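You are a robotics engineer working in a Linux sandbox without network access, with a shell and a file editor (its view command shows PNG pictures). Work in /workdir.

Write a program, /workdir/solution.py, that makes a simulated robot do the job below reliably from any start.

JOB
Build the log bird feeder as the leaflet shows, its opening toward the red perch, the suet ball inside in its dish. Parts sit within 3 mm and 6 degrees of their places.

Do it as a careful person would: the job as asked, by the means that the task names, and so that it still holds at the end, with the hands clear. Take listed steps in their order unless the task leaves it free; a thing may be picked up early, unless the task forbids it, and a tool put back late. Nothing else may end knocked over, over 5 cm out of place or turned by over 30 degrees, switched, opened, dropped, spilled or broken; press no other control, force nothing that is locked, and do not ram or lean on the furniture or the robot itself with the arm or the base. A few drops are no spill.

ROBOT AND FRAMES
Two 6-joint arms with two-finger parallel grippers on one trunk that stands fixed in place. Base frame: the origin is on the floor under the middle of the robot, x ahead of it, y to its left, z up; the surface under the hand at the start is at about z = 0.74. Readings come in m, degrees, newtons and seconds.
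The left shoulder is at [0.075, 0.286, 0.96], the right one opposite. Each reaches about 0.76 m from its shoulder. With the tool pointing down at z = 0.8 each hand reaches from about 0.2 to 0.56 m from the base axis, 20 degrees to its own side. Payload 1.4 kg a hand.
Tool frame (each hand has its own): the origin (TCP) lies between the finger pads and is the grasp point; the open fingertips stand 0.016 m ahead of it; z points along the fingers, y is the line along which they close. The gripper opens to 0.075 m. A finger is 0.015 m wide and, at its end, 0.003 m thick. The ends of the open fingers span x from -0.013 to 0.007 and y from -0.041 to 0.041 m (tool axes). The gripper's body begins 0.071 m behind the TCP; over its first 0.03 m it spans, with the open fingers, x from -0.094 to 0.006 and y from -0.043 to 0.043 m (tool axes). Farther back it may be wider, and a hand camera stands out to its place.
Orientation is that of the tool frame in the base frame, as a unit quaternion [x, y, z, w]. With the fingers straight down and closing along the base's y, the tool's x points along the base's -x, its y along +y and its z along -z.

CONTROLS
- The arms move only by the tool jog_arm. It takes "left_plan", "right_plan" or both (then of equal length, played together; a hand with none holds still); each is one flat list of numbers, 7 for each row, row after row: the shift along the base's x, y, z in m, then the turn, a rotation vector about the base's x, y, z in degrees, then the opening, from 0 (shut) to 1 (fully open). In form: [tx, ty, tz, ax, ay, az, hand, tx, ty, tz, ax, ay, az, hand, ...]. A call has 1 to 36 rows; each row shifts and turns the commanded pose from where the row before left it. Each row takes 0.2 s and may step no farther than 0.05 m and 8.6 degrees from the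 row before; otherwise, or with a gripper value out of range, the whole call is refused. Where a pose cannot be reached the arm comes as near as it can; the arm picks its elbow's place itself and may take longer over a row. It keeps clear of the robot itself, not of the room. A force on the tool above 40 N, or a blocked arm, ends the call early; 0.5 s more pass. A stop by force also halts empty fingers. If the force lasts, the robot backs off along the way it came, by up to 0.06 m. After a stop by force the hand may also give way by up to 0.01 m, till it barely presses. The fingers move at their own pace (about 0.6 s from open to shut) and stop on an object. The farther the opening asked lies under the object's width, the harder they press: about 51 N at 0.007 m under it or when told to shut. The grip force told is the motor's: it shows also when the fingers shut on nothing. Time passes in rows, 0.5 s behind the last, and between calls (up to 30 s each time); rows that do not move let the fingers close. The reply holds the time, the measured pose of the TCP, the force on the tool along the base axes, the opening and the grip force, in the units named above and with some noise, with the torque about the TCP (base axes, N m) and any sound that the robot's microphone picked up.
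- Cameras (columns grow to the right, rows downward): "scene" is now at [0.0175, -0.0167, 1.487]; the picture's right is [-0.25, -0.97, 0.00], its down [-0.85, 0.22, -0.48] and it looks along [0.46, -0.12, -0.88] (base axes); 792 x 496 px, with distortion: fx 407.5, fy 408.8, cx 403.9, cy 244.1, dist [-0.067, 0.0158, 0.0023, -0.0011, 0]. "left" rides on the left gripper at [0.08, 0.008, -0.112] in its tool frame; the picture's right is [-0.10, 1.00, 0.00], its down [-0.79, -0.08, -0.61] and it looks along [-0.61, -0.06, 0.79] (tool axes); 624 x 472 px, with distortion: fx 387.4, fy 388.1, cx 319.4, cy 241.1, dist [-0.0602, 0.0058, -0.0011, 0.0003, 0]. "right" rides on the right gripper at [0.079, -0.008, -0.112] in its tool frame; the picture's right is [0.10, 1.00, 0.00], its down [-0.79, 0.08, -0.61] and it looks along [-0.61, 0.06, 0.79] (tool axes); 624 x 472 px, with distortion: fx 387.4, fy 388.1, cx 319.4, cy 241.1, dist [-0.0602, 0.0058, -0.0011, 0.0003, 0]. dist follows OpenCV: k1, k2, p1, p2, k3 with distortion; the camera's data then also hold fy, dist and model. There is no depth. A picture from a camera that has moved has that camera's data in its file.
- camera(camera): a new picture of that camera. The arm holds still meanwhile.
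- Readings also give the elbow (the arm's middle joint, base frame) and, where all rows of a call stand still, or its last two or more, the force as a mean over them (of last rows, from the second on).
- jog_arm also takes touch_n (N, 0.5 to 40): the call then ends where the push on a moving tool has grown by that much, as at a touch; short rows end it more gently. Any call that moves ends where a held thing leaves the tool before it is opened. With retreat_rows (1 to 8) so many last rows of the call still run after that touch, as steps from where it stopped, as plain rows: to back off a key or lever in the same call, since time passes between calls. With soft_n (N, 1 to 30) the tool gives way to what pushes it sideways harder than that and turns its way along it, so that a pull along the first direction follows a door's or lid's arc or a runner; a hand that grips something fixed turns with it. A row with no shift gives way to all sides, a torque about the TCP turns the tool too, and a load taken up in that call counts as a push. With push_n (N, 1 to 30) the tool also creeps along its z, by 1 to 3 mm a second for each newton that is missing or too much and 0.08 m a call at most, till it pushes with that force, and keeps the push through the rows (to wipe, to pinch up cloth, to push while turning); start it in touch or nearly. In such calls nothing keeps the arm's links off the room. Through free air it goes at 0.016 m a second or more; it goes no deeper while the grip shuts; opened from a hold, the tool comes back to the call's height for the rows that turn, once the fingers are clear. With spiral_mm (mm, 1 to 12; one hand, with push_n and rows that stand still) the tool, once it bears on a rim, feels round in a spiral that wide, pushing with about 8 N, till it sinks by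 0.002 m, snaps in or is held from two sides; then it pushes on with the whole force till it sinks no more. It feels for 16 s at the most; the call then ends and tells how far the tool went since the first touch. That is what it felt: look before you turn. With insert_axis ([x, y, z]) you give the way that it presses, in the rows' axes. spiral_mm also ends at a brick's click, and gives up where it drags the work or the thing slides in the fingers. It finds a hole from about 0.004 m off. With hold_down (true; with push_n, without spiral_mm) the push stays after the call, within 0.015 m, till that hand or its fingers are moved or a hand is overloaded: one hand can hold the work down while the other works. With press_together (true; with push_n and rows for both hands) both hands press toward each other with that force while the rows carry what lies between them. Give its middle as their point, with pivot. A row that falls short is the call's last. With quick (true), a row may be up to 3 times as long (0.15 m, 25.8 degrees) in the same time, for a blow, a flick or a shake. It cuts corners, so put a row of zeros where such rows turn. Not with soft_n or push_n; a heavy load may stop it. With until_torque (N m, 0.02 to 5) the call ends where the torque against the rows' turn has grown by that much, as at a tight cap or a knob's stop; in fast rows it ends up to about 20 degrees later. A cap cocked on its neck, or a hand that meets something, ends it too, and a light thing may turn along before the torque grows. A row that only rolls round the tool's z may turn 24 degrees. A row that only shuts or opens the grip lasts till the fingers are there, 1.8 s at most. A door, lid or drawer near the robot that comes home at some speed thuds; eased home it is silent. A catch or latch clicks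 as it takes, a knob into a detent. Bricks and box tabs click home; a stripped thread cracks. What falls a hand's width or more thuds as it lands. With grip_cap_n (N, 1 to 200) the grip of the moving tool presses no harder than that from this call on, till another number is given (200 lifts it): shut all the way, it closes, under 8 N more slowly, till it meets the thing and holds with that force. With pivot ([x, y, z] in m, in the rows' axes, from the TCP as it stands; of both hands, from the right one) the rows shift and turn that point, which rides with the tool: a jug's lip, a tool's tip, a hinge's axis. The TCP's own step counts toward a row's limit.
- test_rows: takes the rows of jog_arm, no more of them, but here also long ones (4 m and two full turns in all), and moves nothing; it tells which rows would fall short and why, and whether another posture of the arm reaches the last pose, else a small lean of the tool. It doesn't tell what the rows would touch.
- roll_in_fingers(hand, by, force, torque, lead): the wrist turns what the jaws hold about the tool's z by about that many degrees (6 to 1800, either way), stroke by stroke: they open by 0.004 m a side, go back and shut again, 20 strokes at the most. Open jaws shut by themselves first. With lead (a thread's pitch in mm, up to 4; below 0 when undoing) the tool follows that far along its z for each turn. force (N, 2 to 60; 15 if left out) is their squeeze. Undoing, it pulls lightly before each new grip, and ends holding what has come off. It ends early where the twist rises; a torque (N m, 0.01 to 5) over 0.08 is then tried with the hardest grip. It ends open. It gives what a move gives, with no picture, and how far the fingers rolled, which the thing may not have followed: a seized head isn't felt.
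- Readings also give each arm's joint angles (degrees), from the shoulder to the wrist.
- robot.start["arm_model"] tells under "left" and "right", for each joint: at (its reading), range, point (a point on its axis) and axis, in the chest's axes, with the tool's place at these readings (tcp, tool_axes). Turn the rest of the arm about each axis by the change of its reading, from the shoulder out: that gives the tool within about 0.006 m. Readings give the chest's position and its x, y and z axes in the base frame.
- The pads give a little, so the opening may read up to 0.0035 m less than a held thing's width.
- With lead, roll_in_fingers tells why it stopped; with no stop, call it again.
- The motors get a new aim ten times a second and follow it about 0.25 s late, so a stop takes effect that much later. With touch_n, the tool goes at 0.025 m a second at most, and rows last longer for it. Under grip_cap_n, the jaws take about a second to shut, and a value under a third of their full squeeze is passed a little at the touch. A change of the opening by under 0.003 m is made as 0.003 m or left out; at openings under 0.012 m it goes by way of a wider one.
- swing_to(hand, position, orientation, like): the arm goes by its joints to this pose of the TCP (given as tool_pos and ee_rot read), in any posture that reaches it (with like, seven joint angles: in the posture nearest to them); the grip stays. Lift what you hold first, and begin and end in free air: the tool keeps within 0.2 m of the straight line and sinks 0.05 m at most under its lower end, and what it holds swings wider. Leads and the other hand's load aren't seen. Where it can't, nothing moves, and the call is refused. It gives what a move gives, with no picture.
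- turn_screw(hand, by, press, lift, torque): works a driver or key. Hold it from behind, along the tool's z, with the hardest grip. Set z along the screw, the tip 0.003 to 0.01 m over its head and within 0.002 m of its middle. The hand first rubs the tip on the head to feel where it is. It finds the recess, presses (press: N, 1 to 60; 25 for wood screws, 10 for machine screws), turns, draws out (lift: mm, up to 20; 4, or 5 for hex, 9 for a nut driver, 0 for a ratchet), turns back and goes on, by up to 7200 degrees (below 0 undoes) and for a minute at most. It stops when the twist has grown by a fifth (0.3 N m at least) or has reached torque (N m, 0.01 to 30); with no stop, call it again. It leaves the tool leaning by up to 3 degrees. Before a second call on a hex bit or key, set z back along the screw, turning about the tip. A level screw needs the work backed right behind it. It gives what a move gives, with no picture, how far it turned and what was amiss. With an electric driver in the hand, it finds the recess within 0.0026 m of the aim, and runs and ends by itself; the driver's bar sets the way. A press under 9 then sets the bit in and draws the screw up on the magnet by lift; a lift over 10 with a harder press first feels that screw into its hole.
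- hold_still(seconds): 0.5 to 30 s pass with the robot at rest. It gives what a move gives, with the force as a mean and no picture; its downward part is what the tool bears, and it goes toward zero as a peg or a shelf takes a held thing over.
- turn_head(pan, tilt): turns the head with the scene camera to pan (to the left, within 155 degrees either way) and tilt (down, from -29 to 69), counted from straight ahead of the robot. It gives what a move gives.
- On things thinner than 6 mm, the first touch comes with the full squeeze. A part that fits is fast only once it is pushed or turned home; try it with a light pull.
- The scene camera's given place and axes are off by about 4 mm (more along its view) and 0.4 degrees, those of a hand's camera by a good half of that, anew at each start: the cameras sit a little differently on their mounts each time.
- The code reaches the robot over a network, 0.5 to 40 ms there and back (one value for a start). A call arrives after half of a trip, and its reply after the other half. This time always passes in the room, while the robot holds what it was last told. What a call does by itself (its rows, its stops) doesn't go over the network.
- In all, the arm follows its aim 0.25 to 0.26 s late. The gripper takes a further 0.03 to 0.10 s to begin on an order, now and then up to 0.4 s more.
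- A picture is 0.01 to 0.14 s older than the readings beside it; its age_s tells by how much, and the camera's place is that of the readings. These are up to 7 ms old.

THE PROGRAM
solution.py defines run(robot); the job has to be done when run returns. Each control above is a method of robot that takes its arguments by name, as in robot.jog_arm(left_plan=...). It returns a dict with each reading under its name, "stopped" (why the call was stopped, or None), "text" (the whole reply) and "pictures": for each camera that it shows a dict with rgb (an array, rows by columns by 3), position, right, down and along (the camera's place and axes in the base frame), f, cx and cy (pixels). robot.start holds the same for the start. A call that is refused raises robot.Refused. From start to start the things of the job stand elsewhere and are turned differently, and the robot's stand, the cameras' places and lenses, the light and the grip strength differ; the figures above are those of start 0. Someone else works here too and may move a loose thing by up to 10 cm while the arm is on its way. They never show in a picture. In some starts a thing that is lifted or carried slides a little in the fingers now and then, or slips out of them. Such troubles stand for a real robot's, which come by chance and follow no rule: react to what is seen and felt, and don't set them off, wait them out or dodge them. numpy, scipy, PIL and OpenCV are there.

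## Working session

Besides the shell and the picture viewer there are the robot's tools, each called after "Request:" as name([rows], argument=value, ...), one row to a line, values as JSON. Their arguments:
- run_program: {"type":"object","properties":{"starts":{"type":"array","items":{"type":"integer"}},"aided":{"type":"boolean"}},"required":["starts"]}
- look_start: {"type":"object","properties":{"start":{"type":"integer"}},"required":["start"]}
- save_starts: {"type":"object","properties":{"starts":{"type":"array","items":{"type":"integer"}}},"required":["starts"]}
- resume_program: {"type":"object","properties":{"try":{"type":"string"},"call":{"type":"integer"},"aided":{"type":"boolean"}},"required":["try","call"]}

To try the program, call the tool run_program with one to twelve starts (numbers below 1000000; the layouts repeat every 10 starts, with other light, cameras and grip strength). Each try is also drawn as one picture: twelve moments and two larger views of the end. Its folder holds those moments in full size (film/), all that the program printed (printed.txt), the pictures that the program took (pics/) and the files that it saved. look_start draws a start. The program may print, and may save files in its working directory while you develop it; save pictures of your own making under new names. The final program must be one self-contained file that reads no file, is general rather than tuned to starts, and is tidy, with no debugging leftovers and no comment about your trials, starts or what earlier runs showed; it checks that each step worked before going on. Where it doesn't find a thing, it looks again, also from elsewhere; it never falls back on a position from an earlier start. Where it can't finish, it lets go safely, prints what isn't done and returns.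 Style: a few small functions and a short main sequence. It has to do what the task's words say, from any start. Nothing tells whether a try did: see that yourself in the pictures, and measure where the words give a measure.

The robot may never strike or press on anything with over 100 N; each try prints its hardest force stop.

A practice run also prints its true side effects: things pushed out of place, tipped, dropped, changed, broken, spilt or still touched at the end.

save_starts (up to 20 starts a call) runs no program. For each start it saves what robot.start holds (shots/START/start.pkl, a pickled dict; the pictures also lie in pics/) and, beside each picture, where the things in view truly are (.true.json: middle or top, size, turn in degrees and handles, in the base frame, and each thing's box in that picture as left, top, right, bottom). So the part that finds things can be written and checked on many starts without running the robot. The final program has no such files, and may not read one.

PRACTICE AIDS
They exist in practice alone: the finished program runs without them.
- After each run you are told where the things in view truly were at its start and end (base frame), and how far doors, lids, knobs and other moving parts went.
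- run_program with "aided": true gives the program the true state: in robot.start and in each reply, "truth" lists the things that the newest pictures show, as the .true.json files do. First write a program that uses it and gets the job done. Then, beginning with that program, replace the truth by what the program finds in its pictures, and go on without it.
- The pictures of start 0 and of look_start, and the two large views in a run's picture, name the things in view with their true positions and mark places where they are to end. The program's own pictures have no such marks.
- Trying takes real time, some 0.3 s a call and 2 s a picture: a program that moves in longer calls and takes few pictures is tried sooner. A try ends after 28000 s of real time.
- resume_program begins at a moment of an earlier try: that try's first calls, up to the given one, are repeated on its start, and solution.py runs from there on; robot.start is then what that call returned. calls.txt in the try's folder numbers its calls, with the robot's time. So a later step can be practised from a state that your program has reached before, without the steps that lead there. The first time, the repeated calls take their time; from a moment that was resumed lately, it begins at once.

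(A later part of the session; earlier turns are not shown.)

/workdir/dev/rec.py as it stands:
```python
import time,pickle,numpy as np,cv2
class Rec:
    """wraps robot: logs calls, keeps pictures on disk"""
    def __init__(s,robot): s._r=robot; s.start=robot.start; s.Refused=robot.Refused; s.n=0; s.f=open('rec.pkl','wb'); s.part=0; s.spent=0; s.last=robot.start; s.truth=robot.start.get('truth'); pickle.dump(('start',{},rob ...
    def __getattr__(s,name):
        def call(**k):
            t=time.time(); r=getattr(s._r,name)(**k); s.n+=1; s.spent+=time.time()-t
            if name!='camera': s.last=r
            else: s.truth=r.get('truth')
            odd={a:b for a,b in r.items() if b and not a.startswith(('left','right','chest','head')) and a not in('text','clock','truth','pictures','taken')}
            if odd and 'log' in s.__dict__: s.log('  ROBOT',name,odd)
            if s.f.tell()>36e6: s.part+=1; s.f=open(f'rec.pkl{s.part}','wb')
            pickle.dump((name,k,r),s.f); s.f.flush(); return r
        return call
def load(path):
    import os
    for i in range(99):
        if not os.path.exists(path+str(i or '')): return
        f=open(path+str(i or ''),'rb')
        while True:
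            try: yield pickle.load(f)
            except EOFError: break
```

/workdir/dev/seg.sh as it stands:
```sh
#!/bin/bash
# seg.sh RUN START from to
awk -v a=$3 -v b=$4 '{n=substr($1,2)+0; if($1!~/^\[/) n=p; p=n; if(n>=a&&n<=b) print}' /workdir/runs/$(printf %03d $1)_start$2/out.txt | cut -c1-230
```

```bash
cd /workdir; cat src/d_vision.py src/dd_search.py
```

```text
# ---------------------------------------------------------------- fitting shapes to pictures

# In pixels: the error of one edge point, and the error that all points of an edge share.
POINT_NOISE, EDGE_NOISE = 0.35, 0.3


class Body:
    """A frame that may hang on a parent frame and may have a shape."""

    def __init__(self, local, kind=None, parent=None):
        self.local, self.kind, self.shape, self.parent = local, kind, SHAPES.get(kind), parent
        self.prior, self.inspected = None, False

    @property
    def world(self):
        return self.parent.world @ self.local if self.parent else self.local

    @property
    def middle(self):
        return apply(self.world, self.shape.middle)

    def chain(self):
        return [self] + (self.parent.chain() if self.parent else [])

    def attach(self, parent):
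        self.local, self.parent = inverse(parent.world) @ self.world if parent else self.world, parent


class View:
    """A picture with its lens, the frame of its camera and the likely material of each pixel."""

    def __init__(self, picture, camera):
        self.camera = camera
        self.focal = np.array([picture["f"], picture.get("fy", picture["f"])])
        self.centre = np.array([picture["cx"], picture["cy"]])
        self.dist = np.array(picture.get("dist", np.zeros(5)), float)
        self.rgb = cv2.GaussianBlur(np.asarray(picture["rgb"], np.float32), (0, 0), 0.6)
        self.size = np.array(self.rgb.shape[1::-1])
        self.chances = material_chances(self.rgb)

    def pixels(self, seen):
        """Pixels of points that are given in the camera's axes."""
        depth = np.maximum(seen[..., 2], 0.01)
        x, y = np.clip(seen[..., 0] / depth, -1.8, 1.8), np.clip(seen[..., 1] / depth, -1.8, 1.8)
        k1, k2, p1, p2, k3 = self.dist
        r2 = x * x + y * y
        gain = 1 + r2 * (k1 + r2 * (k2 + r2 * k3))
        return np.stack([x * gain + 2 * p1 * x * y + p2 * (r2 + 2 * x * x),
                         y * gain + 2 * p2 * x * y + p1 * (r2 + 2 * y * y)], -1) * self.focal + self.centre

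    def project(self, points):
        return self.pixels(apply(inverse(self.camera.world), points))

    def rays(self, pixels):
        flat = cv2.undistortPoints(((pixels - self.centre) / self.focal)[:, None], np.eye(3), self.dist)[:, 0]
        return unit(np.c_[flat, np.ones(len(flat))]) @ self.camera.world[:3, :3].T

    def holds(self, pixels, margin=3):
        return ((pixels > margin) & (pixels < self.size - 1 - margin)).all(-1)

    def likeness(self, pixels, material, lenience):
        """The chance that pixels show a material; anything else but cloth counts by that lenience."""
        u, v = (np.clip(pixels[..., i] + 0.5, 0, self.size[i] - 1).astype(int) for i in (0, 1))
        own = self.chances[v, u, material]
        return own + lenience * (material != CLOTH) * (1 - self.chances[v, u, CLOTH] - own)

    def cast(self, rays, bodies):
        """Distance, material and index of the body (-1: the table) that each ray meets first."""
        eye = self.camera.world[:3, 3]
        distance = (TABLE_Z - eye[2]) / np.minimum(rays[:, 2], -1e-3)
        material, owner = np.full(len(rays), CLOTH), np.full(len(rays), -1)
        for i, body in enumerate(bodies):
            T = body.world
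            d, m = body.shape.cast((eye - T[:3, 3]) @ T[:3, :3], rays @ T[:3, :3])
            hit = d < distance
            distance[hit], material[hit], owner[hit] = d[hit], m[hit], i
        return distance, material, owner


class Outline:
    """The edge points of some bodies that a view should show, with the material on either side."""

    def __init__(self, view, bodies, screens=()):
        self.view, self.bodies = view, bodies
        eye = view.camera.world[:3, 3]
        rows = np.vstack([self.facing(view, body, i) for i, body in enumerate(bodies)])
        self.keep(rows)
        points, along = self.placed()
        rays, far = unit(points - eye), length(points - eye)
        out = unit(np.cross(along, rays)) / view.focal[0]
        probes = np.vstack([rays + 0.3 * out, rays - 2 * out, rays + 2 * out])
        distance, material, owner = (a.reshape(3, -1) for a in view.cast(probes, [*bodies, *screens]))
        free = distance > far - 2 * MM - 6 * far / view.focal[0]
        clear = free[0] & free[2] & (material[1] == self.inner)
        clear &= np.where(self.rim, free[1] | (owner[1] == self.owner), free[1] & (material[2] == self.inner))
        self.keep(rows[clear])
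        self.outer, self.slack = material[2][clear], 1.1 + 0.3 * MM * view.focal[0] / far[clear]

    @staticmethod
    def facing(view, body, index):
        s, T = body.shape, body.world
        rays = unit(s.points - apply(inverse(T), view.camera.world[:3, 3]))
        front_a, front_b = (rays * s.face_a).sum(1) < 0, (rays * s.face_b).sum(1) < 0
        bend, rim = (s.face_a * s.face_b).sum(1), front_a != front_b
        corner, out = s.face_a + s.face_b, unit(np.cross(s.along, rays))
        sign = np.where((out * corner).sum(1) < 0, -1, 1)[:, None]
        rounded = np.where(rim[:, None], out * sign, unit(corner)) - corner / (1 + bend[:, None])
        use = np.where(rim, s.radius >= 0, front_a & (bend < 0.7)) & view.holds(view.project(apply(T, s.points)))
        apart = s.face_a - s.face_b
        brighter = np.sign((apart * out * sign).sum(1) * s.radius) * (apart @ T[2, :3]) * ~rim
        return np.c_[s.points + s.radius[:, None] * rounded, s.along * sign * np.linalg.det(T), s.spacing, s.material, rim,
                     np.full(len(rim), index), brighter, s.fellows][use]

    def keep(self, rows):
        self.points, self.along, (self.spacing, self.brighter, self.fellows) = rows[:, :3], rows[:, 3:6], rows[:, [6, 10, 11]].T
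        self.inner, self.rim, self.owner = rows[:, 7].astype(int), rows[:, 8] > 0, rows[:, 9].astype(int)

    def placed(self):
        T = np.array([b.world for b in self.bodies])[self.owner]
        return (np.einsum("nij,nj->ni", T[:, :3, :3], self.points) + T[:, :3, 3],
                np.einsum("nij,nj->ni", T[:, :3, :3], self.along))

    def search(self, reach):
        """Looks across each edge point, up to reach pixels, for the picture's edge."""
        view, (points, along) = self.view, self.placed()
        at = view.project(points)
        run = view.project(points + along * self.spacing[:, None]) - at
        tangent = unit(run)
        self.normal = np.c_[tangent[:, 1], -tangent[:, 0]]
        steps = np.arange(-reach - 3, reach + 4)
        line = at[:, None] + steps[:, None] * self.normal[:, None]
        if not len(at):
            self.found, self.weight, self.extent = at, np.zeros(0), np.zeros(0)
            return
        colour = sum(cv2.remap(view.rgb, (line + k * tangent[:, None]).astype(np.float32), None, cv2.INTER_LINEAR,
                               borderMode=cv2.BORDER_REPLICATE) for k in (-1, 0, 1)) / 3
        slope = length(colour[:, 2:] - colour[:, :-2])
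        before, here, after = slope[:, 1:-3], slope[:, 2:-2], slope[:, 3:-1]
        own = view.likeness(line, self.inner[:, None], 0.75 * (self.outer == CLOTH)[:, None])
        inside, outside = np.maximum(own[:, :-6], own[:, 1:-5]), np.minimum(own[:, 6:], own[:, 5:-1])
        border = (self.inner != self.outer)[:, None]
        fitting = (0.1 + inside) * (0.1 + np.where(border, 1 - outside, outside)) / 1.21
        rise = np.sign((colour[:, 4:-2] - colour[:, 2:-4]).sum(2))
        fitting *= np.where(rise * self.brighter[:, None] < -0.5, 0.25, 1)
        quality = here ** 2 / (here ** 2 + 14 ** 2) * fitting * (here >= before) * (here > after)
        rows = np.arange(len(at))
        best = (quality * here ** 0.5 * np.exp(-(steps[3:-3] / (reach + 1)) ** 2)).argmax(1)
        a, b, c = before[rows, best], here[rows, best], after[rows, best]
        fine = np.clip((c - a) / (2 * (2 * b - a - c) + 1e-6), -0.5, 0.5)
        bloom = 0.17 * np.log((colour[rows, best + 1].sum(1) + 10) / (colour[rows, best + 5].sum(1) + 10))
        self.found = at + (best - reach + fine - bloom)[:, None] * self.normal
        self.extent = np.minimum(length(run) / 6, 1) * np.where(border[:, 0], 1, 0.4)
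        self.weight = quality[rows, best] * self.extent

    def misses(self):
        return ((self.found - self.view.project(self.placed()[0])) * self.normal).sum(1)

    def jacobian(self, free):
        """How each edge point moves across its edge, in pixels, with the steps of the free bodies."""
        view, points = self.view, self.placed()[0]
        at = view.project(points)
        pull = np.stack([((view.project(points + e) - at) * self.normal).sum(1) for e in np.eye(3) * 1e-5], 1) / 1e-5
        blocks = []
        for body in free:
            T = body.world
            sign = np.array([int(body in b.chain()) for b in self.bodies])[self.owner] - (body in view.camera.chain())
            local = pull @ T[:3, :3] * sign[:, None]
            blocks += [local, np.cross((points - T[:3, 3]) @ T[:3, :3], local)]
        return np.hstack(blocks)

    def support(self, bodies):
        """The share of these bodies' edges that the picture bears out, and how much edge there is."""
        mine = np.isin(self.owner, [i for i, b in enumerate(self.bodies) if b in bodies])
        amount = self.extent[mine].sum()
        return (self.weight * (np.abs(self.misses()) < self.slack))[mine].sum() / (amount + 1e-6), amount


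def fit(views, bodies, priors, reaches=(6, 3, 2), screens=()):
    """Moves the frames in priors {body: (local pose, covariance)} until the bodies' edges match the views."""
    free = list(priors)
    stiffness = block_diag(*[np.linalg.inv(priors[b][1]) for b in free])
    for reach in reaches:
        outlines = [Outline(view, bodies, screens) for view in views]
        for scale in (reach / 2, reach / 3):
            for outline in outlines:
                outline.search(reach)
            J = np.vstack([o.jacobian(free) for o in outlines])
            miss = np.concatenate([o.misses() for o in outlines])
            trust = np.concatenate([o.weight / (POINT_NOISE ** 2 + EDGE_NOISE ** 2 * o.fellows * o.extent) for o in outlines])
            strain = np.concatenate([offset(priors[b][0], b.local) for b in free])
            step = np.zeros(len(strain))
            for _ in range(5):
                weighted = J.T * (trust / (1 + ((miss - J @ step) / scale) ** 2))
                information = weighted @ J + stiffness
                step = np.linalg.solve(information, weighted @ miss - stiffness @ strain)
            for body, part in zip(free, step.reshape(-1, 6)):
                body.local = body.local @ nudge(part)
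    doubt = np.linalg.inv(information)
    return outlines, {b: doubt[6 * i:6 * i + 6, 6 * i:6 * i + 6] for i, b in enumerate(free)}


def align_roughly(view, bodies, mover, covariance, screens=()):
    """Searches widely for the step of one frame that lays the bodies' surfaces on pixels of their materials."""
    dice = np.random.default_rng(0)
    grid = np.mgrid[-60:view.size[0] + 60:7, -60:view.size[1]:7].reshape(2, -1).T.astype(float)
    rays = view.rays(grid)
    distance, material, owner = view.cast(rays, bodies)
    layout = material.reshape(len(np.unique(grid[:, 0])), -1).astype(np.uint8)
    close = cv2.morphologyEx(layout, cv2.MORPH_GRADIENT, np.ones((7, 7))).ravel() > 0
    hidden = view.cast(rays, screens)[0] < distance
    use = dice.permutation(np.flatnonzero(close & (distance < 1)))[:500]
    if len(use) < 20:
        return
    depth = np.where(owner < 0, 9, distance).reshape(layout.shape).astype(np.float32)
    depth = np.where(owner < 0, cv2.erode(depth, np.ones((9, 9))).ravel(), distance)
    points = view.camera.world[:3, 3] + rays[use] * depth[use, None]
    T, sign = mover.world, -1 if mover in view.camera.chain() else 1
    at = view.project(points)
    flow = np.array([view.project(apply(T @ nudge(sign * e) @ inverse(T), points)) - at for e in np.eye(6) * 1e-4])
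    hidden = cv2.dilate(hidden.reshape(layout.shape).astype(np.uint8), np.ones((2, 2))) > 0
    root = np.linalg.cholesky(covariance)
    best, cloud = np.zeros((1, 6)), np.eye(6) * 1.3 ** 2
    for count in (2500, 900, 600, 500, 400, 400):
        tries = np.vstack([best, best[dice.integers(len(best), size=count)]
                           + dice.multivariate_normal(np.zeros(6), cloud, count)])
        pixels = (at + np.tensordot(tries @ root.T, flow, 1) / 1e-4).astype(np.float32)
        u, v = (np.clip((pixels[..., i] + 63.5) / 7, 0, layout.shape[i] - 1).astype(int) for i in (0, 1))
        gain = np.where(view.holds(pixels) & ~hidden[u, v], np.log(0.1 + view.likeness(pixels, material[use], 0.4)), -0.6)
        best = tries[np.argsort((tries ** 2).sum(1) * 1.5 - gain.sum(1))[:25]]
        cloud = np.cov(best.T) * 0.5 + np.eye(6) * 1e-4
    mover.local = mover.local @ nudge(root @ best[0])


def refit(views, part, mover, covariance, screens, guesses=()):
    """Searches widely for a pose of one part that matches the views clearly better, and tells whether there is one."""
    def rated(start, reaches=(12, 5, 3, 2), freedom=1):
        mover.local = start
        outlines, _ = fit(views, [part], {mover: (first, covariance * freedom)}, reaches, screens)
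        step, matched = offset(first, mover.local), sum((share - 0.1) * amount for share, amount in (o.support([part]) for o in outlines))
        return matched - step @ np.linalg.solve(covariance, step) / 2, mover.local

    first = mover.local
    to_beat = rated(first, (2,), 1e-4)[0]
    align_roughly(views[-1], [part], mover, covariance, screens)
    results = [rated(start) for start in (mover.local, first, *guesses)]
    mover.local = max(results, key=itemgetter(0))[1]
    within = inverse(mover.world) @ part.world
    results += [rated(start) for start in mover.local @ within @ shift(np.array([-14, -9, -4, 4, 9, 14]) * MM) @ inverse(within)]
    score, best = max(results, key=itemgetter(0))
    mover.local = best if score > 1.1 * to_beat + 1.5 else first
    return mover.local is best
# ---------------------------------------------------------------- finding things on the table

FAINT_EDGES = {"dish": 0.55, "ball": 0.6, "leaflet": 0.6}


def on_plane(view, pixels, height=0.0):
    eye, rays = view.camera.world[:3, 3], view.rays(np.asarray(pixels, float))
    return eye + rays * ((TABLE_Z + height - eye[2]) / np.minimum(rays[:, 2], -0.05))[:, None]


def cloth_outline(view):
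    cloth = cv2.morphologyEx((view.chances[..., CLOTH] > 0.7).astype(np.uint8), cv2.MORPH_OPEN, np.ones((7, 7)))
    return cv2.convexHull(np.argwhere(cloth.T >= cloth.max()).astype(np.int32))[:, 0]


class Search:
    """Finds things in a view by the pixels that their surfaces would cover; each pixel serves one thing only."""

    def __init__(self, view, known):
        self.view, self.known, self.dice = view, list(known), np.random.default_rng(0)
        self.gains = view.chances - 0.2 - 0.6 * view.chances[..., [CLOTH]]
        self.gains[[0, -1]] = self.gains[:, [0, -1]] = -0.05
        for body in known:
            self.strike(body)

    def keep_within(self, outline):
        self.gains[cv2.fillConvexPoly(np.zeros(self.gains.shape[:2], np.uint8), outline, 1) == 0] = -0.05

    def strike(self, body):
        corners = self.view.project(apply(body.world, body.shape.corners))
        low, high = (np.clip(c, 0, self.view.size).astype(int) for c in (corners.min(0) - 3, corners.max(0) + 4))
        if (high > low).all():
            pixels = np.mgrid[low[0]:high[0], low[1]:high[1]].T
            owner = self.view.cast(self.view.rays(pixels.reshape(-1, 2).astype(float)), [body])[2]
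            covered = cv2.dilate((owner == 0).reshape(pixels.shape[:2]).astype(np.uint8), np.ones((3, 3)))
            self.gains[low[1]:high[1], low[0]:high[0]][covered > 0] = -0.05

    def score(self, shape, T):
        """The gain of each pose, and the area that it shows."""
        seen = (inverse(self.view.camera.world) @ T).astype(np.float32)
        spots = apply(seen, shape.spots.astype(np.float32))
        toward = -(unit(spots.mean(1, keepdims=True)) @ seen[:, :3, :3])[:, 0]
        areas = np.maximum(toward @ shape.spot_normals.T, 0) * shape.spot_area / spots[..., 2] ** 2
        u, v = np.moveaxis(np.clip(self.view.pixels(spots) + 0.5, 0, self.view.size - 1).astype(int), -1, 0)
        return (self.gains[v, u, shape.spot_materials] * areas).sum(1), areas.sum(1)

    def guesses(self, kind, rest, near=None):
        """Gain, kind and pose of the best matches for a thing that rests in the given way."""
        shape, dice = SHAPES[kind], self.dice
        seeds = np.argwhere(cv2.blur(self.gains[..., shape.materials[0]], (3, 3)).T > 0.35)
        if len(seeds) < 5:
            return []
        middle, radius = apply(rest, shape.middle), length(shape.high - shape.low) / 2
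        centred = shift(-middle[0], -middle[1]) @ rest
        pixels = dice.choice(seeds, 4000) if near is None else near + dice.normal(0, 3, (500, 2))
        tries = np.c_[on_plane(self.view, pixels, middle[2])[:, :2], dice.uniform(0, 360, len(pixels))][None]
        origin, leash = tries[0, :, :2].mean(0), 9 if near is None else 0.025
        for step, count in ((0.25, 60), (0.15, 60), (0.1, 40), (0.06, 25), (0.03, 15), (0.015, 15), (0, 15)):
            gain = self.score(shape, on_table(*tries.reshape(-1, 3).T) @ centred)[0].reshape(tries.shape[:2])
            gain *= length(tries[..., :2] - origin) < leash
            order = np.argsort(-gain.max(0))[:count]
            best, gain = tries[gain.argmax(0)[order], order], gain.max(0)[order]
            scatter = dice.normal(size=(12, count, 3)) * dice.random((12, count, 3)) * [radius, radius, 1 / DEG] * step
            tries = np.vstack([best[None], best + scatter])
        apart = length((best[:, None] - best) / [0.008, 0.008, 10]) > 1
        return [(gain[i], kind, on_table(*best[i]) @ centred) for i in range(len(best)) if apart[i, :i].all()][:3]

    def judged(self, kind, T):
        """Fits a guess to the picture's edges and rates it."""
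        body = Body(T, kind)
        outline = fit([self.view], [body], {body: (T, leeway(body, 8, 8))}, (4, 2), self.known)[0][0]
        (gain,), (area,) = self.score(body.shape, body.local[None])
        share = outline.support([body])[0]
        return gain * share * uprightness(body), share > 0.35 * FAINT_EDGES.get(kind, 1) and gain > 0.15 * area, body

    def find(self, kinds):
        """Finds as many as it can of some things that share a colour."""
        kinds, found = list(kinds), []
        for _ in range(len(kinds) + 2):
            guesses = [guess for kind in dict.fromkeys(kinds) for guess in self.guesses(kind, np.eye(4))]
            if not guesses:
                break
            likeliest = max(guesses, key=itemgetter(0))[1]
            first = max((self.judged(kind, T) for _, kind, T in guesses if kind == likeliest), key=itemgetter(0))
            near = self.view.project(first[2].middle)
            rivals = [guess for kind in dict.fromkeys(kinds) for rest in rests(kind) for guess in self.guesses(kind, rest, near)[:1]]
            _, sure, body = max([first, *(self.judged(kind, T) for _, kind, T in rivals)], key=itemgetter(0))
            self.strike(body)
            if sure:
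                kinds.remove(body.kind)
                found.append(body)
                self.known.append(body)
        return found


class Clues:
    """What a view shows that the known things do not explain."""

    def __init__(self, view, known):
        self.view, view.camera = view, Body(view.camera.world)
        pixels = np.mgrid[:view.size[0]:2, :view.size[1]:2].T
        rays = view.rays(pixels.reshape(-1, 2).astype(float))
        self.distance, material, _ = (a.reshape(pixels.shape[:2]) for a in view.cast(rays, known))
        self.points = view.camera.world[:3, 3] + rays.reshape(*material.shape, 3) * self.distance[..., None]
        expected, chances = cv2.dilate(np.eye(OTHER + 1, dtype=np.uint8)[material], np.ones((3, 3))), view.chances[::2, ::2]
        self.gains = np.where(expected, -0.05, chances - 0.2 - 0.6 * (chances * expected).sum(2, keepdims=True))
        on_cloth = cv2.fillConvexPoly(np.zeros(material.shape, np.uint8), cloth_outline(view) // 2, 1)
        self.gains[(on_cloth == 0) & (material == CLOTH)] = -0.05

    def seeds(self, material):
        return self.points[cv2.blur(self.gains[..., material], (3, 3)) > 0.3]

    def score(self, shape, T):
        seen = (inverse(self.view.camera.world) @ T).astype(np.float32)
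        spots = apply(seen, shape.spots.astype(np.float32))
        toward, pixels = -(unit(spots.mean(1, keepdims=True)) @ seen[:, :3, :3])[:, 0], self.view.pixels(spots)
        u, v = np.moveaxis(np.clip(pixels + 1, 0, self.view.size - 1).astype(int) // 2, -1, 0)
        shown = self.view.holds(pixels) & (length(spots) < self.distance[v, u])
        return (np.where(shown, self.gains[v, u, shape.spot_materials], -0.08) * np.maximum(toward @ shape.spot_normals.T, 0)).mean(1)


def tumbled_poses(clues, kind):
    """The best matches for a part that may lie anyhow, also on other things."""
    shape, dice = SHAPES[kind], np.random.default_rng(0)
    seeds, size = np.vstack([clue.seeds(shape.materials[0]) for clue in clues]), shape.high - shape.low
    if len(seeds) < 3:
        return []
    tries = shift(*dice.choice(seeds, 8000).T) @ shift(z=dice.uniform(0.005, 0.035, 8000))
    tries[:, :3, :3] = np.eye(3) if kind == "ball" else Rotation.random(8000, 0).as_matrix()
    for step, count in ((0.4, 150), (0.4, 120), (0.3, 100), (0.3, 80), (0.2, 60), (0.2, 50), (0.12, 40), (0.08, 30), (0.05, 30), (0, 30)):
        tries = tries.reshape(-1, *tries.shape[-3:])
        gain = sum(clue.score(shape, tries.reshape(-1, 4, 4) @ pose(-shape.middle)) for clue in clues).reshape(tries.shape[:2])
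        order = np.argsort(-gain.max(0))[:count]
        best, gain = tries[gain.argmax(0)[order], order], gain.max(0)[order]
        scatter = dice.normal(size=(30, 6)) * dice.random((30, 6)) ** 2 * step * (np.arange(30) > 0)[:, None]
        tries = best @ np.array([nudge(row) for row in scatter * np.r_[0.02 + size / 3, np.array([4, 2, 2]) * (kind != "ball")]])[:, None]
    return list(best[gain > 0] @ pose(-shape.middle))


def locate(clues, kind, guesses, known):
    """Fits a part that may lie anyhow to several views; gives None where they do not bear it out."""
    def rated(T):
        part = Body(T, kind)
        outlines, _ = fit([clue.view for clue in clues], [part], {part: (T, spread(8, 0.01 if kind == "ball" else 12))}, (8, 4, 2), known)
        shares, amounts = np.array([outline.support([part]) for outline in outlines]).T
        gain = sum(clue.score(part.shape, part.local[None])[0] for clue in clues) / len(clues)
        sunk = TABLE_Z - apply(part.local, part.shape.corners)[:, 2].min()
        sure = shares @ amounts > 0.25 * FAINT_EDGES.get(kind, 1) * (amounts.sum() + 10) and sunk < 0.006
        return sure * (shares - 0.1) @ amounts * max(gain + 0.05, 0.005) * uprightness(part), part

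    results = [(0, None), *map(rated, [*guesses, *tumbled_poses(clues, kind)[:10]])]
    for changes in (turn("x", [90, 180, 270]), turn("z", [90, 180, 270]), shift(np.array([-20, -12, -6, 6, 12, 20]) * MM)):
        if part := max(results, key=itemgetter(0))[1]:
            middle = pose(part.shape.middle)
            results += map(rated, part.local @ middle @ changes @ inverse(middle) if kind != "ball" else [])
    return max(results, key=itemgetter(0))[1]


@functools.cache
def rests(kind):
    """The ways in which a thing can lie on the table."""
    turns = {"stub": [("x", 90), ("y", 90)], "roof": [("x", 164), ("x", 211)], "dish": [("x", 180)], "turret": [("x", 87)],
             "ball": [], "base": [], "leaflet": []}.get(kind, [("x", 90)])
    return [shift(z=-apply(T, SHAPES[kind].corners)[:, 2].min()) @ T for T in [np.eye(4), *(turn(*t) for t in turns)]]


def uprightness(body):
    """Favours the way up that a thing is most likely to have."""
    return np.interp((body.world @ symmetries(body.kind))[:, 2, 2].max(), (-1, 0, 1), (0.3 if body.kind == "dish" else 0.6, 0.88, 1))


def lies_flat(body):
    heights = np.sort(apply(body.world, body.shape.corners)[:, 2]) - TABLE_Z
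    return any(np.abs(heights - np.sort(apply(rest, body.shape.corners)[:, 2])).max() < 0.003 for rest in rests(body.kind))


def leeway(body, mm, degrees):
    """Covariance of a loose thing's step; what lies flat on the table stays so."""
    axes = block_diag(body.local[:3, :3], body.local[:3, :3])
    return axes.T @ spread([mm, mm, 0.05], [0.03, 0.03, degrees]) @ axes if lies_flat(body) else spread(mm, degrees)
```

```bash
cd /workdir/dev; cat tracer.py; cat x2.py; cat sg.sh; cat lg.sh; ls ../runs ../runs/019*start21 | head -60
```

```text
"""debug wrapper: exec'd after the sources; logs to out.txt, saves overlays and bench state"""
import time,pickle,os,traceback,sys
sys.path.insert(0,'/workdir/dev')
from rec import Rec
np.set_printoptions(precision=1,suppress=True,linewidth=250,floatmode='fixed')
_U=np.array([1e3,1e3,1e3,1/DEG,1/DEG,1/DEG])
_KIND={'pale cross log':'cross','long log':'long','corner stub':'stub','pale gable':'gable','dark ridge beam':'ridge','shingle roof panel':'roof','red bell turret':'turret','green feed dish':'dish','suet ball':'ball','feeder base':'base'}
class _D: pass
def P(*a): print(f'[{_D.robot.n} {time.time()-_D.t0:.0f}s]',*a,file=_D.out,flush=True)
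def _draw(o,s=1.5):
    v=o.view; im=cv2.resize((255*(v.rgb/255)**.7).astype(np.uint8),None,fx=s,fy=s,interpolation=cv2.INTER_CUBIC)
    if len(o.points):
      for p,r in zip(v.project(o.placed()[0]),o.rim): cv2.circle(im,tuple(np.round(((p+.5)*s-.5)*8).astype(int)),7,(0,255,255) if r else (0,0,255),-1,cv2.LINE_AA,3)
    return im
def _f(v): return '('+' '.join(f'{x:.1f}' for x in v)+')'
def _i(v): return '('+' '.join(f'{x:.0f}' for x in v)+')'
def _desc(T): return f"{_i(T[:3,3]*1e3)} tilt{math.degrees(math.acos(np.clip(-T[2,2],-1,1))):.0f} lean{math.degrees(math.asin(np.clip(T[2,1],-1,1))):.0f}"
class _Pk(pickle.Pickler):
    def persistent_id(s,o):
        if o is _D.robot: return 'robot'
        if isinstance(o,Shape): return next(k for k,v in SHAPES.items() if v is o)
        if isinstance(o,(Outline,View)): return 'none'
        if isinstance(o,type) and globals().get(o.__name__) is o: return 'class:'+o.__name__
def _state(b):
    os.makedirs('st',exist_ok=True); _Pk(open(f'st/{_D.robot.n}.pkl','wb')).dump(b)
def load_state(path,robot):
    class Up(pickle.Unpickler):
        def persistent_load(s,i): return robot if i=='robot' else None if i=='none' else globals()[i[6:]] if i.startswith('class:') else SHAPES[i]
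    b=Up(open(path,'rb')).load(); b.outlines=[]; return b
def _wrap(owner,name,before=None,after=None):
    g=globals(); f=getattr(owner,name) if owner else g.get(name)
    if f is None: return
    def w(*a,**k):
        c=before(*a,**k) if before else None
        r=f(*a,**k)
        if after: after(r,c,*a,**k)
        return r
    setattr(owner,name,w) if owner else g.__setitem__(name,w)
def _look_b(b,*arms,**k): _state(b); return [a.hand.local for a in arms],time.process_time()
def _look_a(r,c,b,*arms,**k):
    t=f'  look {"".join(a.side[0] for a in arms)} sup'+'/'.join(f'{o.support(b.things)[0]:.2f}'[1:] for o in b.outlines)+' '+' '.join('d'+_f(offset(T,a.hand.local)*_U) for T,a in zip(c[0],arms))
    p=_D.part
    if p is not None:
        t+=' part'+','.join('{:.2f}/{:.0f}'.format(*o.support([p]))[1:] for o in b.outlines)
        for a in b.arms:
            if a.held: t+=' pinch'+_f(offset(PINCH,a.pinch.local)*_U)
        if _D.goal: t+=' err'+_f(_D.goal()*_U)
        tr=[x for x in (_D.robot.truth or []) if _KIND.get(x['name'])==p.kind]
        if tr and p.parent:
            x=min(tr,key=lambda x:length(x['centre']-p.world[:3,3])); t+=f" T{_i((apply(p.world,p.shape.middle)-x['centre'])*1e3)}"
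    P(t,'F'+_i(arms[0].force),f'{time.process_time()-c[1]:.1f}')
    os.makedirs('o',exist_ok=True)
    for i,o in enumerate(b.outlines): cv2.imwrite(f'o/{_D.robot.n}{"bc"[i-1] if i else ""}.jpg',_draw(o)[...,::-1],[1,85])
def _stock_a(r,c,b,v,*a,**k):
    new=[t for t in b.things if t not in c]; gone=[t for t in c if t not in b.things]
    P('survey',r,len(b.things),'gone',[t.kind for t in gone],'new',[(t.kind,_i(t.world[:3,3]*1e3),round(t.world[2,2],1)) for t in new] if c else len(new))
    os.makedirs('o',exist_ok=True); cv2.imwrite(f'o/{_D.robot.n}.jpg',_draw(Outline(v,b.things),2)[...,::-1],[1,85])
def _stock_b(b,v,*a,**k): _state(b); return list(b.things)
def _pick_b(b,arm,part,pick,*a):
    _D.part=part; W=[None]
    _D.goal=lambda: offset(part.world@(pick.tools if part.parent else pick.approach),arm.hand.world)
    P('PICK',part.kind,arm.side,_desc(part.world@pick.approach),f'c{pick.cost:.1f} at{_i((pick.tools@PINCH)[:3,3]*1e3)} w{pick.width*1e3:.0f} o{pick.opening*1e3:.0f} mis{math.degrees(math.acos(min(1,pick.approach[:3,1]@pick.tools[:3,1]))):.0f} q{_i(arm.angles_for(part.world@pick.approach)/DEG)}')
def _put_b(name):
    def f(b,arm,target,*a):
        p=_D.part=arm.held; _D.goal=lambda: offset(target,p.world); T=target@inverse(arm.held_pose())
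        if name=='HAND': tk=[x for x in b.arms if x is not arm][0]; _D.goal=lambda: offset(p.world@a[0].tools,tk.hand.world); P('taker',_desc(target@a[0].tools),_i(tk.angles_for(target@a[0].tools)/DEG),'at',_i((a[0].tools@PINCH)[:3,3]*1e3))
        P(name,p.kind,arm.side,_desc(T),'q'+_i(arm.angles_for(T)/DEG))
    return f
_wrap(Bench,'look',_look_b,_look_a); _wrap(Bench,'take_stock',_stock_b,_stock_a)
_wrap(None,'pick_up',_pick_b); _wrap(None,'set_in',_put_b('SEAT')); _wrap(None,'set_down',_put_b('DOWN')); _wrap(None,'hand_over',_put_b('HAND'))
_wrap(None,'close_on',None,lambda r,c,arm,*a,**k:P(f'  shut {arm.opening*1e3:.1f}',_D.robot.last[arm.side+'_finger_force'],'F'+_i(arm.force)))
_wrap(None,'advance',lambda b,*a:(_state(b),P('=== STEP',b.due.number,b.due.kind)))
_wrap(None,'refit',lambda v,p,m,*a:m.local,lambda r,c,v,p,m,*a:r and P('  REFIT',p.kind,_f(offset(c,m.local)*_U)))
def _chk(b,arm,part,step):
    _D.goal=lambda: min((offset(T,part.local) for T in step.seat@symmetries(part.kind)),key=lambda e:length(e[3:])); P('  CHECK')
_wrap(None,'check_seat',_chk)
def _loc(r,c,clues,kind,*a):
    P('  LOCATE',kind,r and (_i(r.middle*1e3),'up',_f(r.world[2,:3]),'flat' if lies_flat(r) else 'propped'),f'{time.process_time()-c:.0f}s')
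    for i,c in enumerate(clues if r else []): cv2.imwrite(f'o/{_D.robot.n}L{i}.jpg',_draw(Outline(c.view,[r],a[1]))[...,::-1],[1,85])
_wrap(None,'locate',lambda *a:time.process_time(),_loc)
_wrap(Arm,'find_fingers',None,lambda r,c,a,p:P('MOUNT',a.side,_f(offset(MOUNTS[a.side],a.camera.local)*_U)))
def _dn(b,arm,part): _D.part=part; _D.goal=None; P('DRAG',part.kind,arm.side,_i(part.middle*1e3))
_wrap(None,'draw_near',_dn)
_run=run; _print=print
def print(*a,**k):
    if 'file' not in k: _print(f'[{_D.robot.n}] !!',*a,file=_D.out,flush=True)
    _print(*a,**k)
def run(robot):
    _D.robot=Rec(robot); _D.t0=time.time(); _D.out=open('out.txt','w'); _D.part=_D.goal=None; _D.robot.log=P
    try: (globals().get('dev_run') or _run)(_D.robot)
    except Exception: P(traceback.format_exc()); _print("CRASH",traceback.format_exc()[-150:])
    finally: P(f'END robot {_D.robot.spent:.0f}s cpu {time.process_time():.0f}s')
"""practice only: the program itself lets parts fall now and then, and takes the hardest part first"""
_dice=np.random.default_rng(); _P_DROP=0.35; _MAX_STEP=17
def dev_run(robot):
    jog=robot.jog_arm
    def jog_arm(**k):
        for side in SIDE:
            if side+'_plan' in k:
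                p=np.array(k[side+'_plan']).reshape(-1,7); o=robot.last[side+'_opening']
                if _D.armed and _D.part.kind!='dish' and p[-1,6]==0 and o>.004 and len(p)>=7 and length(p[:,:3].sum(0))>.1 and robot.n>_D.quiet and _dice.random()<_P_DROP:
                    n=_dice.integers(3,len(p)); p=np.vstack([p[:n+1],np.zeros((2,7))]); p[n:n+2,6]=min(1,(o+.008)/.075); _D.quiet=robot.n+45
                    r=jog(**{side+'_plan':p.ravel().tolist()}); P('DEVDROP at',_i(np.array(r[side+'_tool_pos'])*1e3))
                    return dict(r,stopped='dev drop')
        return jog(**k)
    robot.jog_arm=jog_arm; _D.quiet=0; _D.armed=False
    global walled_in_later
    old=walled_in_later
    def walled_in_later(b):
        far=[p for p in b.loose('roof') if p.world[0,3]>.68]
        _D.armed=not far
        return far[0] if far else old(b)
    _run(robot)
#!/bin/bash
/workdir/dev/seg.sh $@ | sed 's/ d([^)]*)//g; s/ look//; s/ [0-9]*s\]/]/; s/ [0-9.]*$//' | cut -c1-170
#!/bin/bash
# short log: lg.sh RUN [START]
for d in /workdir/runs/$(printf %03d $1)_start${2:-*}; do echo "#### $d"; grep -v "  look\|survey True 19 gone \[\] new \[\]\|CHECK\|  shut\|=== STEP\|ROBOT" $d/out.txt | cut -c1-200; done
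../runs:
002_start1
003_start2
004_start2
005_start2
006_start2
007_start2
008_start2
009_start0
009_start1
009_start2
009_start3
009_start4
009_start5
009_start6
009_start7
009_start8
009_start9
010_start0
011_start0
011_start3
012_start0
012_start2
012_start3
013_start0
014_start0
015_start0
015_start2
015_start3
016_start1
016_start4
016_start5
016_start7
017_start10
017_start115
017_start226
017_start338
017_start449
017_start6
017_start8
017_start9
018_start19
018_start21
018_start23
018_start29
019_start19
019_start21
019_start23
019_start29
020_start19
021_start19

../runs/019_start21:
calls.txt
film.png
o
out.txt
printed.txt
solution.py
st
```

```bash
cd /workdir/dev; ./lg.sh 19 23 2>&1 | tail -80
```

```text
[411 975s] survey True 19 gone [] new [('long', '(495 -418 749)', np.float64(-0.0))]
[416 990s]   LOCATE long ('(481 -410 749)', 'up', '(0.0 1.0 -0.0)', 'flat') 3s
[416 990s] PICK long right (491 -393 760) tilt1 lean-1 c1.3 at(-18 3 16) w32 o44 mis0 q(-6 50 84 42 -3 65)
[424 1008s] taker (371 25 1035) tilt42 lean-41 (-26 9 95 44 -32 52) at (32 0 23)
[424 1008s] HAND long right (393 -15 996) tilt50 lean12 q(22 36 74 71 49 -72)
[441 1060s] SEAT long left (553 -167 855) tilt67 lean-0 q(-35 73 37 14 -49 -32)
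[461 1121s] PICK long right (674 -511 763) tilt54 lean0 c2.7 at(53 -0 17) w18 o37 mis0 q(-10 83 28 31 -47 -48)
[475 1147s]   REFIT long (-3.4 0.0 -1.3 -0.0 5.0 0.0)
[475 1147s] taker (480 40 962) tilt50 lean6 (-23 25 85 34 -40 -57) at (-35 -0 11)
[475 1147s] HAND long right (485 -63 971) tilt56 lean-6 q(18 27 83 42 52 66)
[482 1175s]   REFIT long (-1.9 -0.0 -1.3 -0.0 -4.6 -0.0)
[495 1211s] SEAT long left (463 -163 844) tilt47 lean0 q(-44 58 56 26 -32 -38)
[518 1272s] PICK gable left (599 302 760) tilt50 lean0 c0.8 at(-2 0 14) w18 o44 mis0 q(-0 44 110 -28 1 -3)
[528 1295s] SEAT gable left (500 -139 866) tilt50 lean0 q(-54 61 45 35 38 39)
[529 1301s] DEVDROP at (607 16 904)
[530] !! Trouble: the gable has slipped out of the fingers
[534 1310s] survey True 19 gone [] new [('gable', '(631 115 749)', np.float64(-0.0))]
[539 1327s]   LOCATE gable ('(623 91 749)', 'up', '(0.0 1.0 0.0)', 'flat') 3s
[539 1327s] PICK gable left (637 37 772) tilt53 lean0 c0.8 at(2 0 26) w18 o39 mis0 q(-25 58 80 -16 1 -2)
[547 1347s] SEAT gable left (504 -139 878) tilt53 lean0 q(-54 58 49 31 41 37)
[567 1406s] PICK gable left (620 92 761) tilt25 lean-0 c1.8 at(0 5 24) w49 o74 mis0 q(-21 72 41 39 1 -1)
[579 1430s] DOWN gable left (316 91 766) tilt20 lean0 q(-44 27 124 24 21 80)
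[580 1434s] DEVDROP at (368 53 814)
[581] !! Trouble: the gable has slipped out of the fingers
[585 1442s] survey True 19 gone [] new [('gable', '(394 76 749)', np.float64(0.0))]
[590 1459s]   LOCATE gable ('(403 52 748)', 'up', '(-0.0 -1.0 0.0)', 'flat') 3s
[590 1460s] PICK gable left (403 53 760) tilt1 lean-1 c1.5 at(0 -4 24) w49 o63 mis0 q(-32 47 89 40 -0 51)
[598 1478s] taker (447 -41 920) tilt46 lean31 (23 35 78 46 42 19) at (40 -0 29)
[598 1478s] HAND gable left (454 4 907) tilt60 lean-58 q(-35 17 135 -35 4 101)
[615 1525s] SEAT gable right (463 -269 880) tilt48 lean-0 q(8 4 135 -10 -7 -6)
[638 1595s] PICK ridge right (500 -505 761) tilt6 lean-0 c1.1 at(16 0 13) w14 o29 mis0 q(-23 59 63 48 0 24)
[646 1610s] SEAT ridge right (508 -223 901) tilt6 lean-0 q(14 41 66 69 4 75)
[666 1675s] PICK roof left (512 187 766) tilt3 lean0 c1.5 at(4 -13 19) w12 o29 mis0 q(-13 57 67 50 2 22)
[674 1690s] taker (376 -71 996) tilt54 lean38 (44 -13 128 12 -27 -73) at (-98 -33 3)
[674 1690s] HAND roof left (415 8 924) tilt49 lean-8 q(-21 43 78 59 -48 72)
[691 1741s] SEAT roof right (585 -309 864) tilt77 lean64 q(-19 59 78 7 72 -57)
[692 1745s] DEVDROP at (543 -111 974)
[693] !! Trouble: the roof has slipped out of the fingers
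[697 1752s] survey True 19 gone [] new [('roof', '(670 -125 764)', np.float64(-1.0))]
[702 1768s]   LOCATE roof ('(664 -125 750)', 'up', '(0.0 -0.0 -1.0)', 'propped') 3s
[702 1768s] DRAG roof right (664 -125 750)
[708] !! Trouble: the roof is not where it was
[712 1810s] survey True 19 gone [] new [('roof', '(670 -125 764)', np.float64(-1.0))]
[717 1825s]   LOCATE roof ('(663 -126 749)', 'up', '(0.0 -0.0 -1.0)', 'propped') 3s
[717 1825s] DRAG roof right (663 -126 749)
[723] !! Trouble: the right arm stopped in row 7 (right hand): the force on the tool passed its limit at 48 N (the readings are from after the stop); the commanded pose is now the measured one
[727 1882s] DRAG roof right (664 -125 749)
[733] !! Trouble: the right arm stopped in row 7 (right hand): the force on the tool passed its limit at 48 N (the readings are from after the stop); the commanded pose is now the measured one
[737 1928s] DRAG roof right (665 -125 749)
[738 1931s] DEVDROP at (493 -509 961)
[739] !! Trouble: the right arm dev drop
[743 1938s] DRAG roof right (664 -125 749)
[747] !! Trouble: the roof is not where it was
[751 1973s] survey True 19 gone [] new [('roof', '(675 -126 740)', np.float64(1.0))]
[756 1990s]   LOCATE roof ('(664 -125 748)', 'up', '(0.0 -0.0 -1.0)', 'propped') 3s
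[756 1990s] DRAG roof right (664 -125 748)
[760 2006s]   REFIT roof (-0.0 1.0 -1.2 -0.5 0.6 -0.2)
[762 2020s]   REFIT roof (-3.8 4.2 -6.1 -2.9 -5.4 3.6)
[762] !! Trouble: the roof is not where it was
[766 2038s] survey True 19 gone [] new [('roof', '(670 -125 764)', np.float64(-1.0))]
[771 2052s]   LOCATE roof ('(664 -125 749)', 'up', '(0.0 -0.1 -1.0)', 'propped') 2s
[771 2052s] DRAG roof right (664 -125 749)
[779] !! Trouble: the right arm stopped in row 6 (right hand): the arm was blocked (hand on something outside); the commanded pose is now the measured one
[783 2121s] DRAG roof right (664 -125 749)
[789] !! Trouble: the right arm stopped in row 8 (right hand): the force on the tool passed its limit at 49 N (the readings are from after the stop); the commanded pose is now the measured one
[793 2161s] DRAG roof right (664 -125 750)
[799] !! Trouble: the right arm stopped in row 8 (right hand): the force on the tool passed its limit at 50 N (the readings are from after the stop); the commanded pose is now the measured one
[803 2195s] DRAG roof right (665 -125 749)
[809] !! Trouble: the right arm stopped in row 8 (right hand): the force on the tool passed its limit at 49 N (the readings are from after the stop); the commanded pose is now the measured one
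[813 2239s] DRAG roof right (665 -125 748)
[819] !! Trouble: the right arm stopped in row 8 (right hand): the force on the tool passed its limit at 50 N (the readings are from after the stop); the commanded pose is now the measured one
[823 2280s] DRAG roof right (665 -125 748)
[829] !! Trouble: the right arm stopped in row 8 (right hand): the force on the tool passed its limit at 50 N (the readings are from after the stop); the commanded pose is now the measured one
[833 2322s] DRAG roof right (665 -125 748)
[839] !! Trouble: the right arm stopped in row 8 (right hand): the force on the tool passed its limit at 52 N (the readings are from after the stop); the commanded pose is now the measured one
[843 2357s] DRAG roof right (665 -125 748)
[844 2360s] DEVDROP at (469 -525 962)
[845] !! Trouble: the right arm dev drop
[849] !! Not done: roof, roof, turret
[849 2367s] END robot 2055s cpu 303s
```

```bash
cd /workdir/dev; ./sg.sh 19 21 28 100; sed -n 48,58p ../runs/019_start21/calls.txt | cut -c1-300
```

```text
[29]   l sup.71 F(1 0 -2)
[31]   l sup.67 F(-2 2 1)
[33]   l sup.74 F(3 -2 -1)
[34] === STEP 0 dish
[34] PICK dish right (649 -30 766) tilt43 lean-0 c0.8 at(-1 -2 19) w53 o75 mis0 q(25 73 44 20 -6 -9)
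[37]   r sup.54 part.40/74 err(-28.6 -2.9 -32.4 0.7 1.0 0.7) F(-3 -2 2)
[39]   r sup.45 part.51/70 err(1.4 0.4 0.1 -0.0 0.0 -0.2) F(-1 0 2)
[41]   shut 53.4 14.4 F(-7 -3 0)
[43]   r sup.51 part.43/70 pinch(-1.4 -0.0 -2.8 -0.0 0.4 0.0) err(2.8 0.0 2.8 0.0 -0.4 -0.0) T(2 7 0) F(5 4 -2)
[43] DOWN dish right (256 -21 762) tilt43 lean-0 q(40 30 125 18 44 80)
[45]   r sup.55 part.53/70 pinch(-1.4 -0.1 -3.0 0.0 1.0 -0.0) err(-1.5 -1.7 15.6 -0.2 0.4 -0.0) T(-1 8 -0) F(-0 -0 2)
[50] survey True 19 gone [] new []
[50] === STEP 0 dish
[50] PICK dish right (259 -19 768) tilt3 lean0 c0.4 at(-1 -2 20) w53 o67 mis0 q(59 33 113 33 4 63)
[53]   r sup.49 part.38/68 err(0.1 1.0 -43.0 -0.3 -0.2 1.2) F(-1 0 1)
[55]   r sup.49 part.38/71 err(-1.5 -0.3 -30.1 0.4 0.1 0.6) F(0 0 2)
[58] !! Trouble: the fingers missed the dish
[62] survey True 19 gone [] new []
[62] === STEP 0 dish
[62] PICK dish right (259 -19 768) tilt3 lean-0 c0.4 at(-1 -2 20) w53 o65 mis0 q(60 33 112 34 4 65)
[65]   r sup.55 part.41/59 err(-1.0 2.4 -79.8 0.5 -0.1 -3.2) F(-2 0 1)
[67]   r sup.48 part.37/72 err(-2.2 0.2 -27.7 0.2 0.2 0.2) F(-1 -3 1)
[70] !! Trouble: the fingers missed the dish
[74] survey True 19 gone [] new []
[74] === STEP 0 dish
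[74] PICK dish right (259 -19 768) tilt3 lean-0 c0.4 at(-1 -2 20) w53 o65 mis0 q(59 33 111 35 4 62)
[77]   r sup.56 part.45/59 err(0.4 2.5 -77.4 -0.2 -0.0 -3.5) F(-1 -1 2)
[79]   r sup.45 part.36/74 err(-1.5 -0.6 -23.2 0.6 -0.1 0.2) F(0 -0 2)
[82] !! Trouble: the fingers missed the dish
[86] survey True 19 gone [] new []
[86] === STEP 0 dish
[86] PICK dish right (259 -19 768) tilt3 lean-0 c0.4 at(-1 -2 20) w53 o67 mis0 q(59 34 110 36 4 59)
[89]   r sup.55 part.43/61 err(-1.7 3.0 -71.6 -0.1 0.0 -0.9) F(-0 -0 2)
[91]   r sup.36 part.38/80 err(-1.9 0.2 3.3 0.3 0.5 -0.3) F(-0 -1 1)
[93]   shut 53.4 14.2 F(1 2 0)
[95]   r sup.53 part.41/81 pinch(-0.2 -0.8 -2.2 -0.3 -0.7 -0.0) err(-1.8 0.8 5.6 0.3 1.2 0.0) T(4 2 3) F(1 0 -3)
[95] SEAT dish right (506 -196 786) tilt1 lean-0 q(10 59 61 60 0 -25)
[99]   rl sup.57/.64 part.26/79,.58/25 pinch(-3.8 -0.7 2.7 -0.3 -3.8 -0.0) err(5.7 5.6 34.6 3.0 -1.6 0.6) T(1 3 1) F(-2 1 1)
48 90.5 s jog_arm
49 96.5 s jog_arm
50 96.5 s camera
51 101.8 s jog_arm
52 106.1 s jog_arm
53 106.1 s camera
54 108.2 s jog_arm
55 108.2 s camera
56 113.0 s jog_arm
57 113.7 s jog_arm
58 114.8 s jog_arm
```

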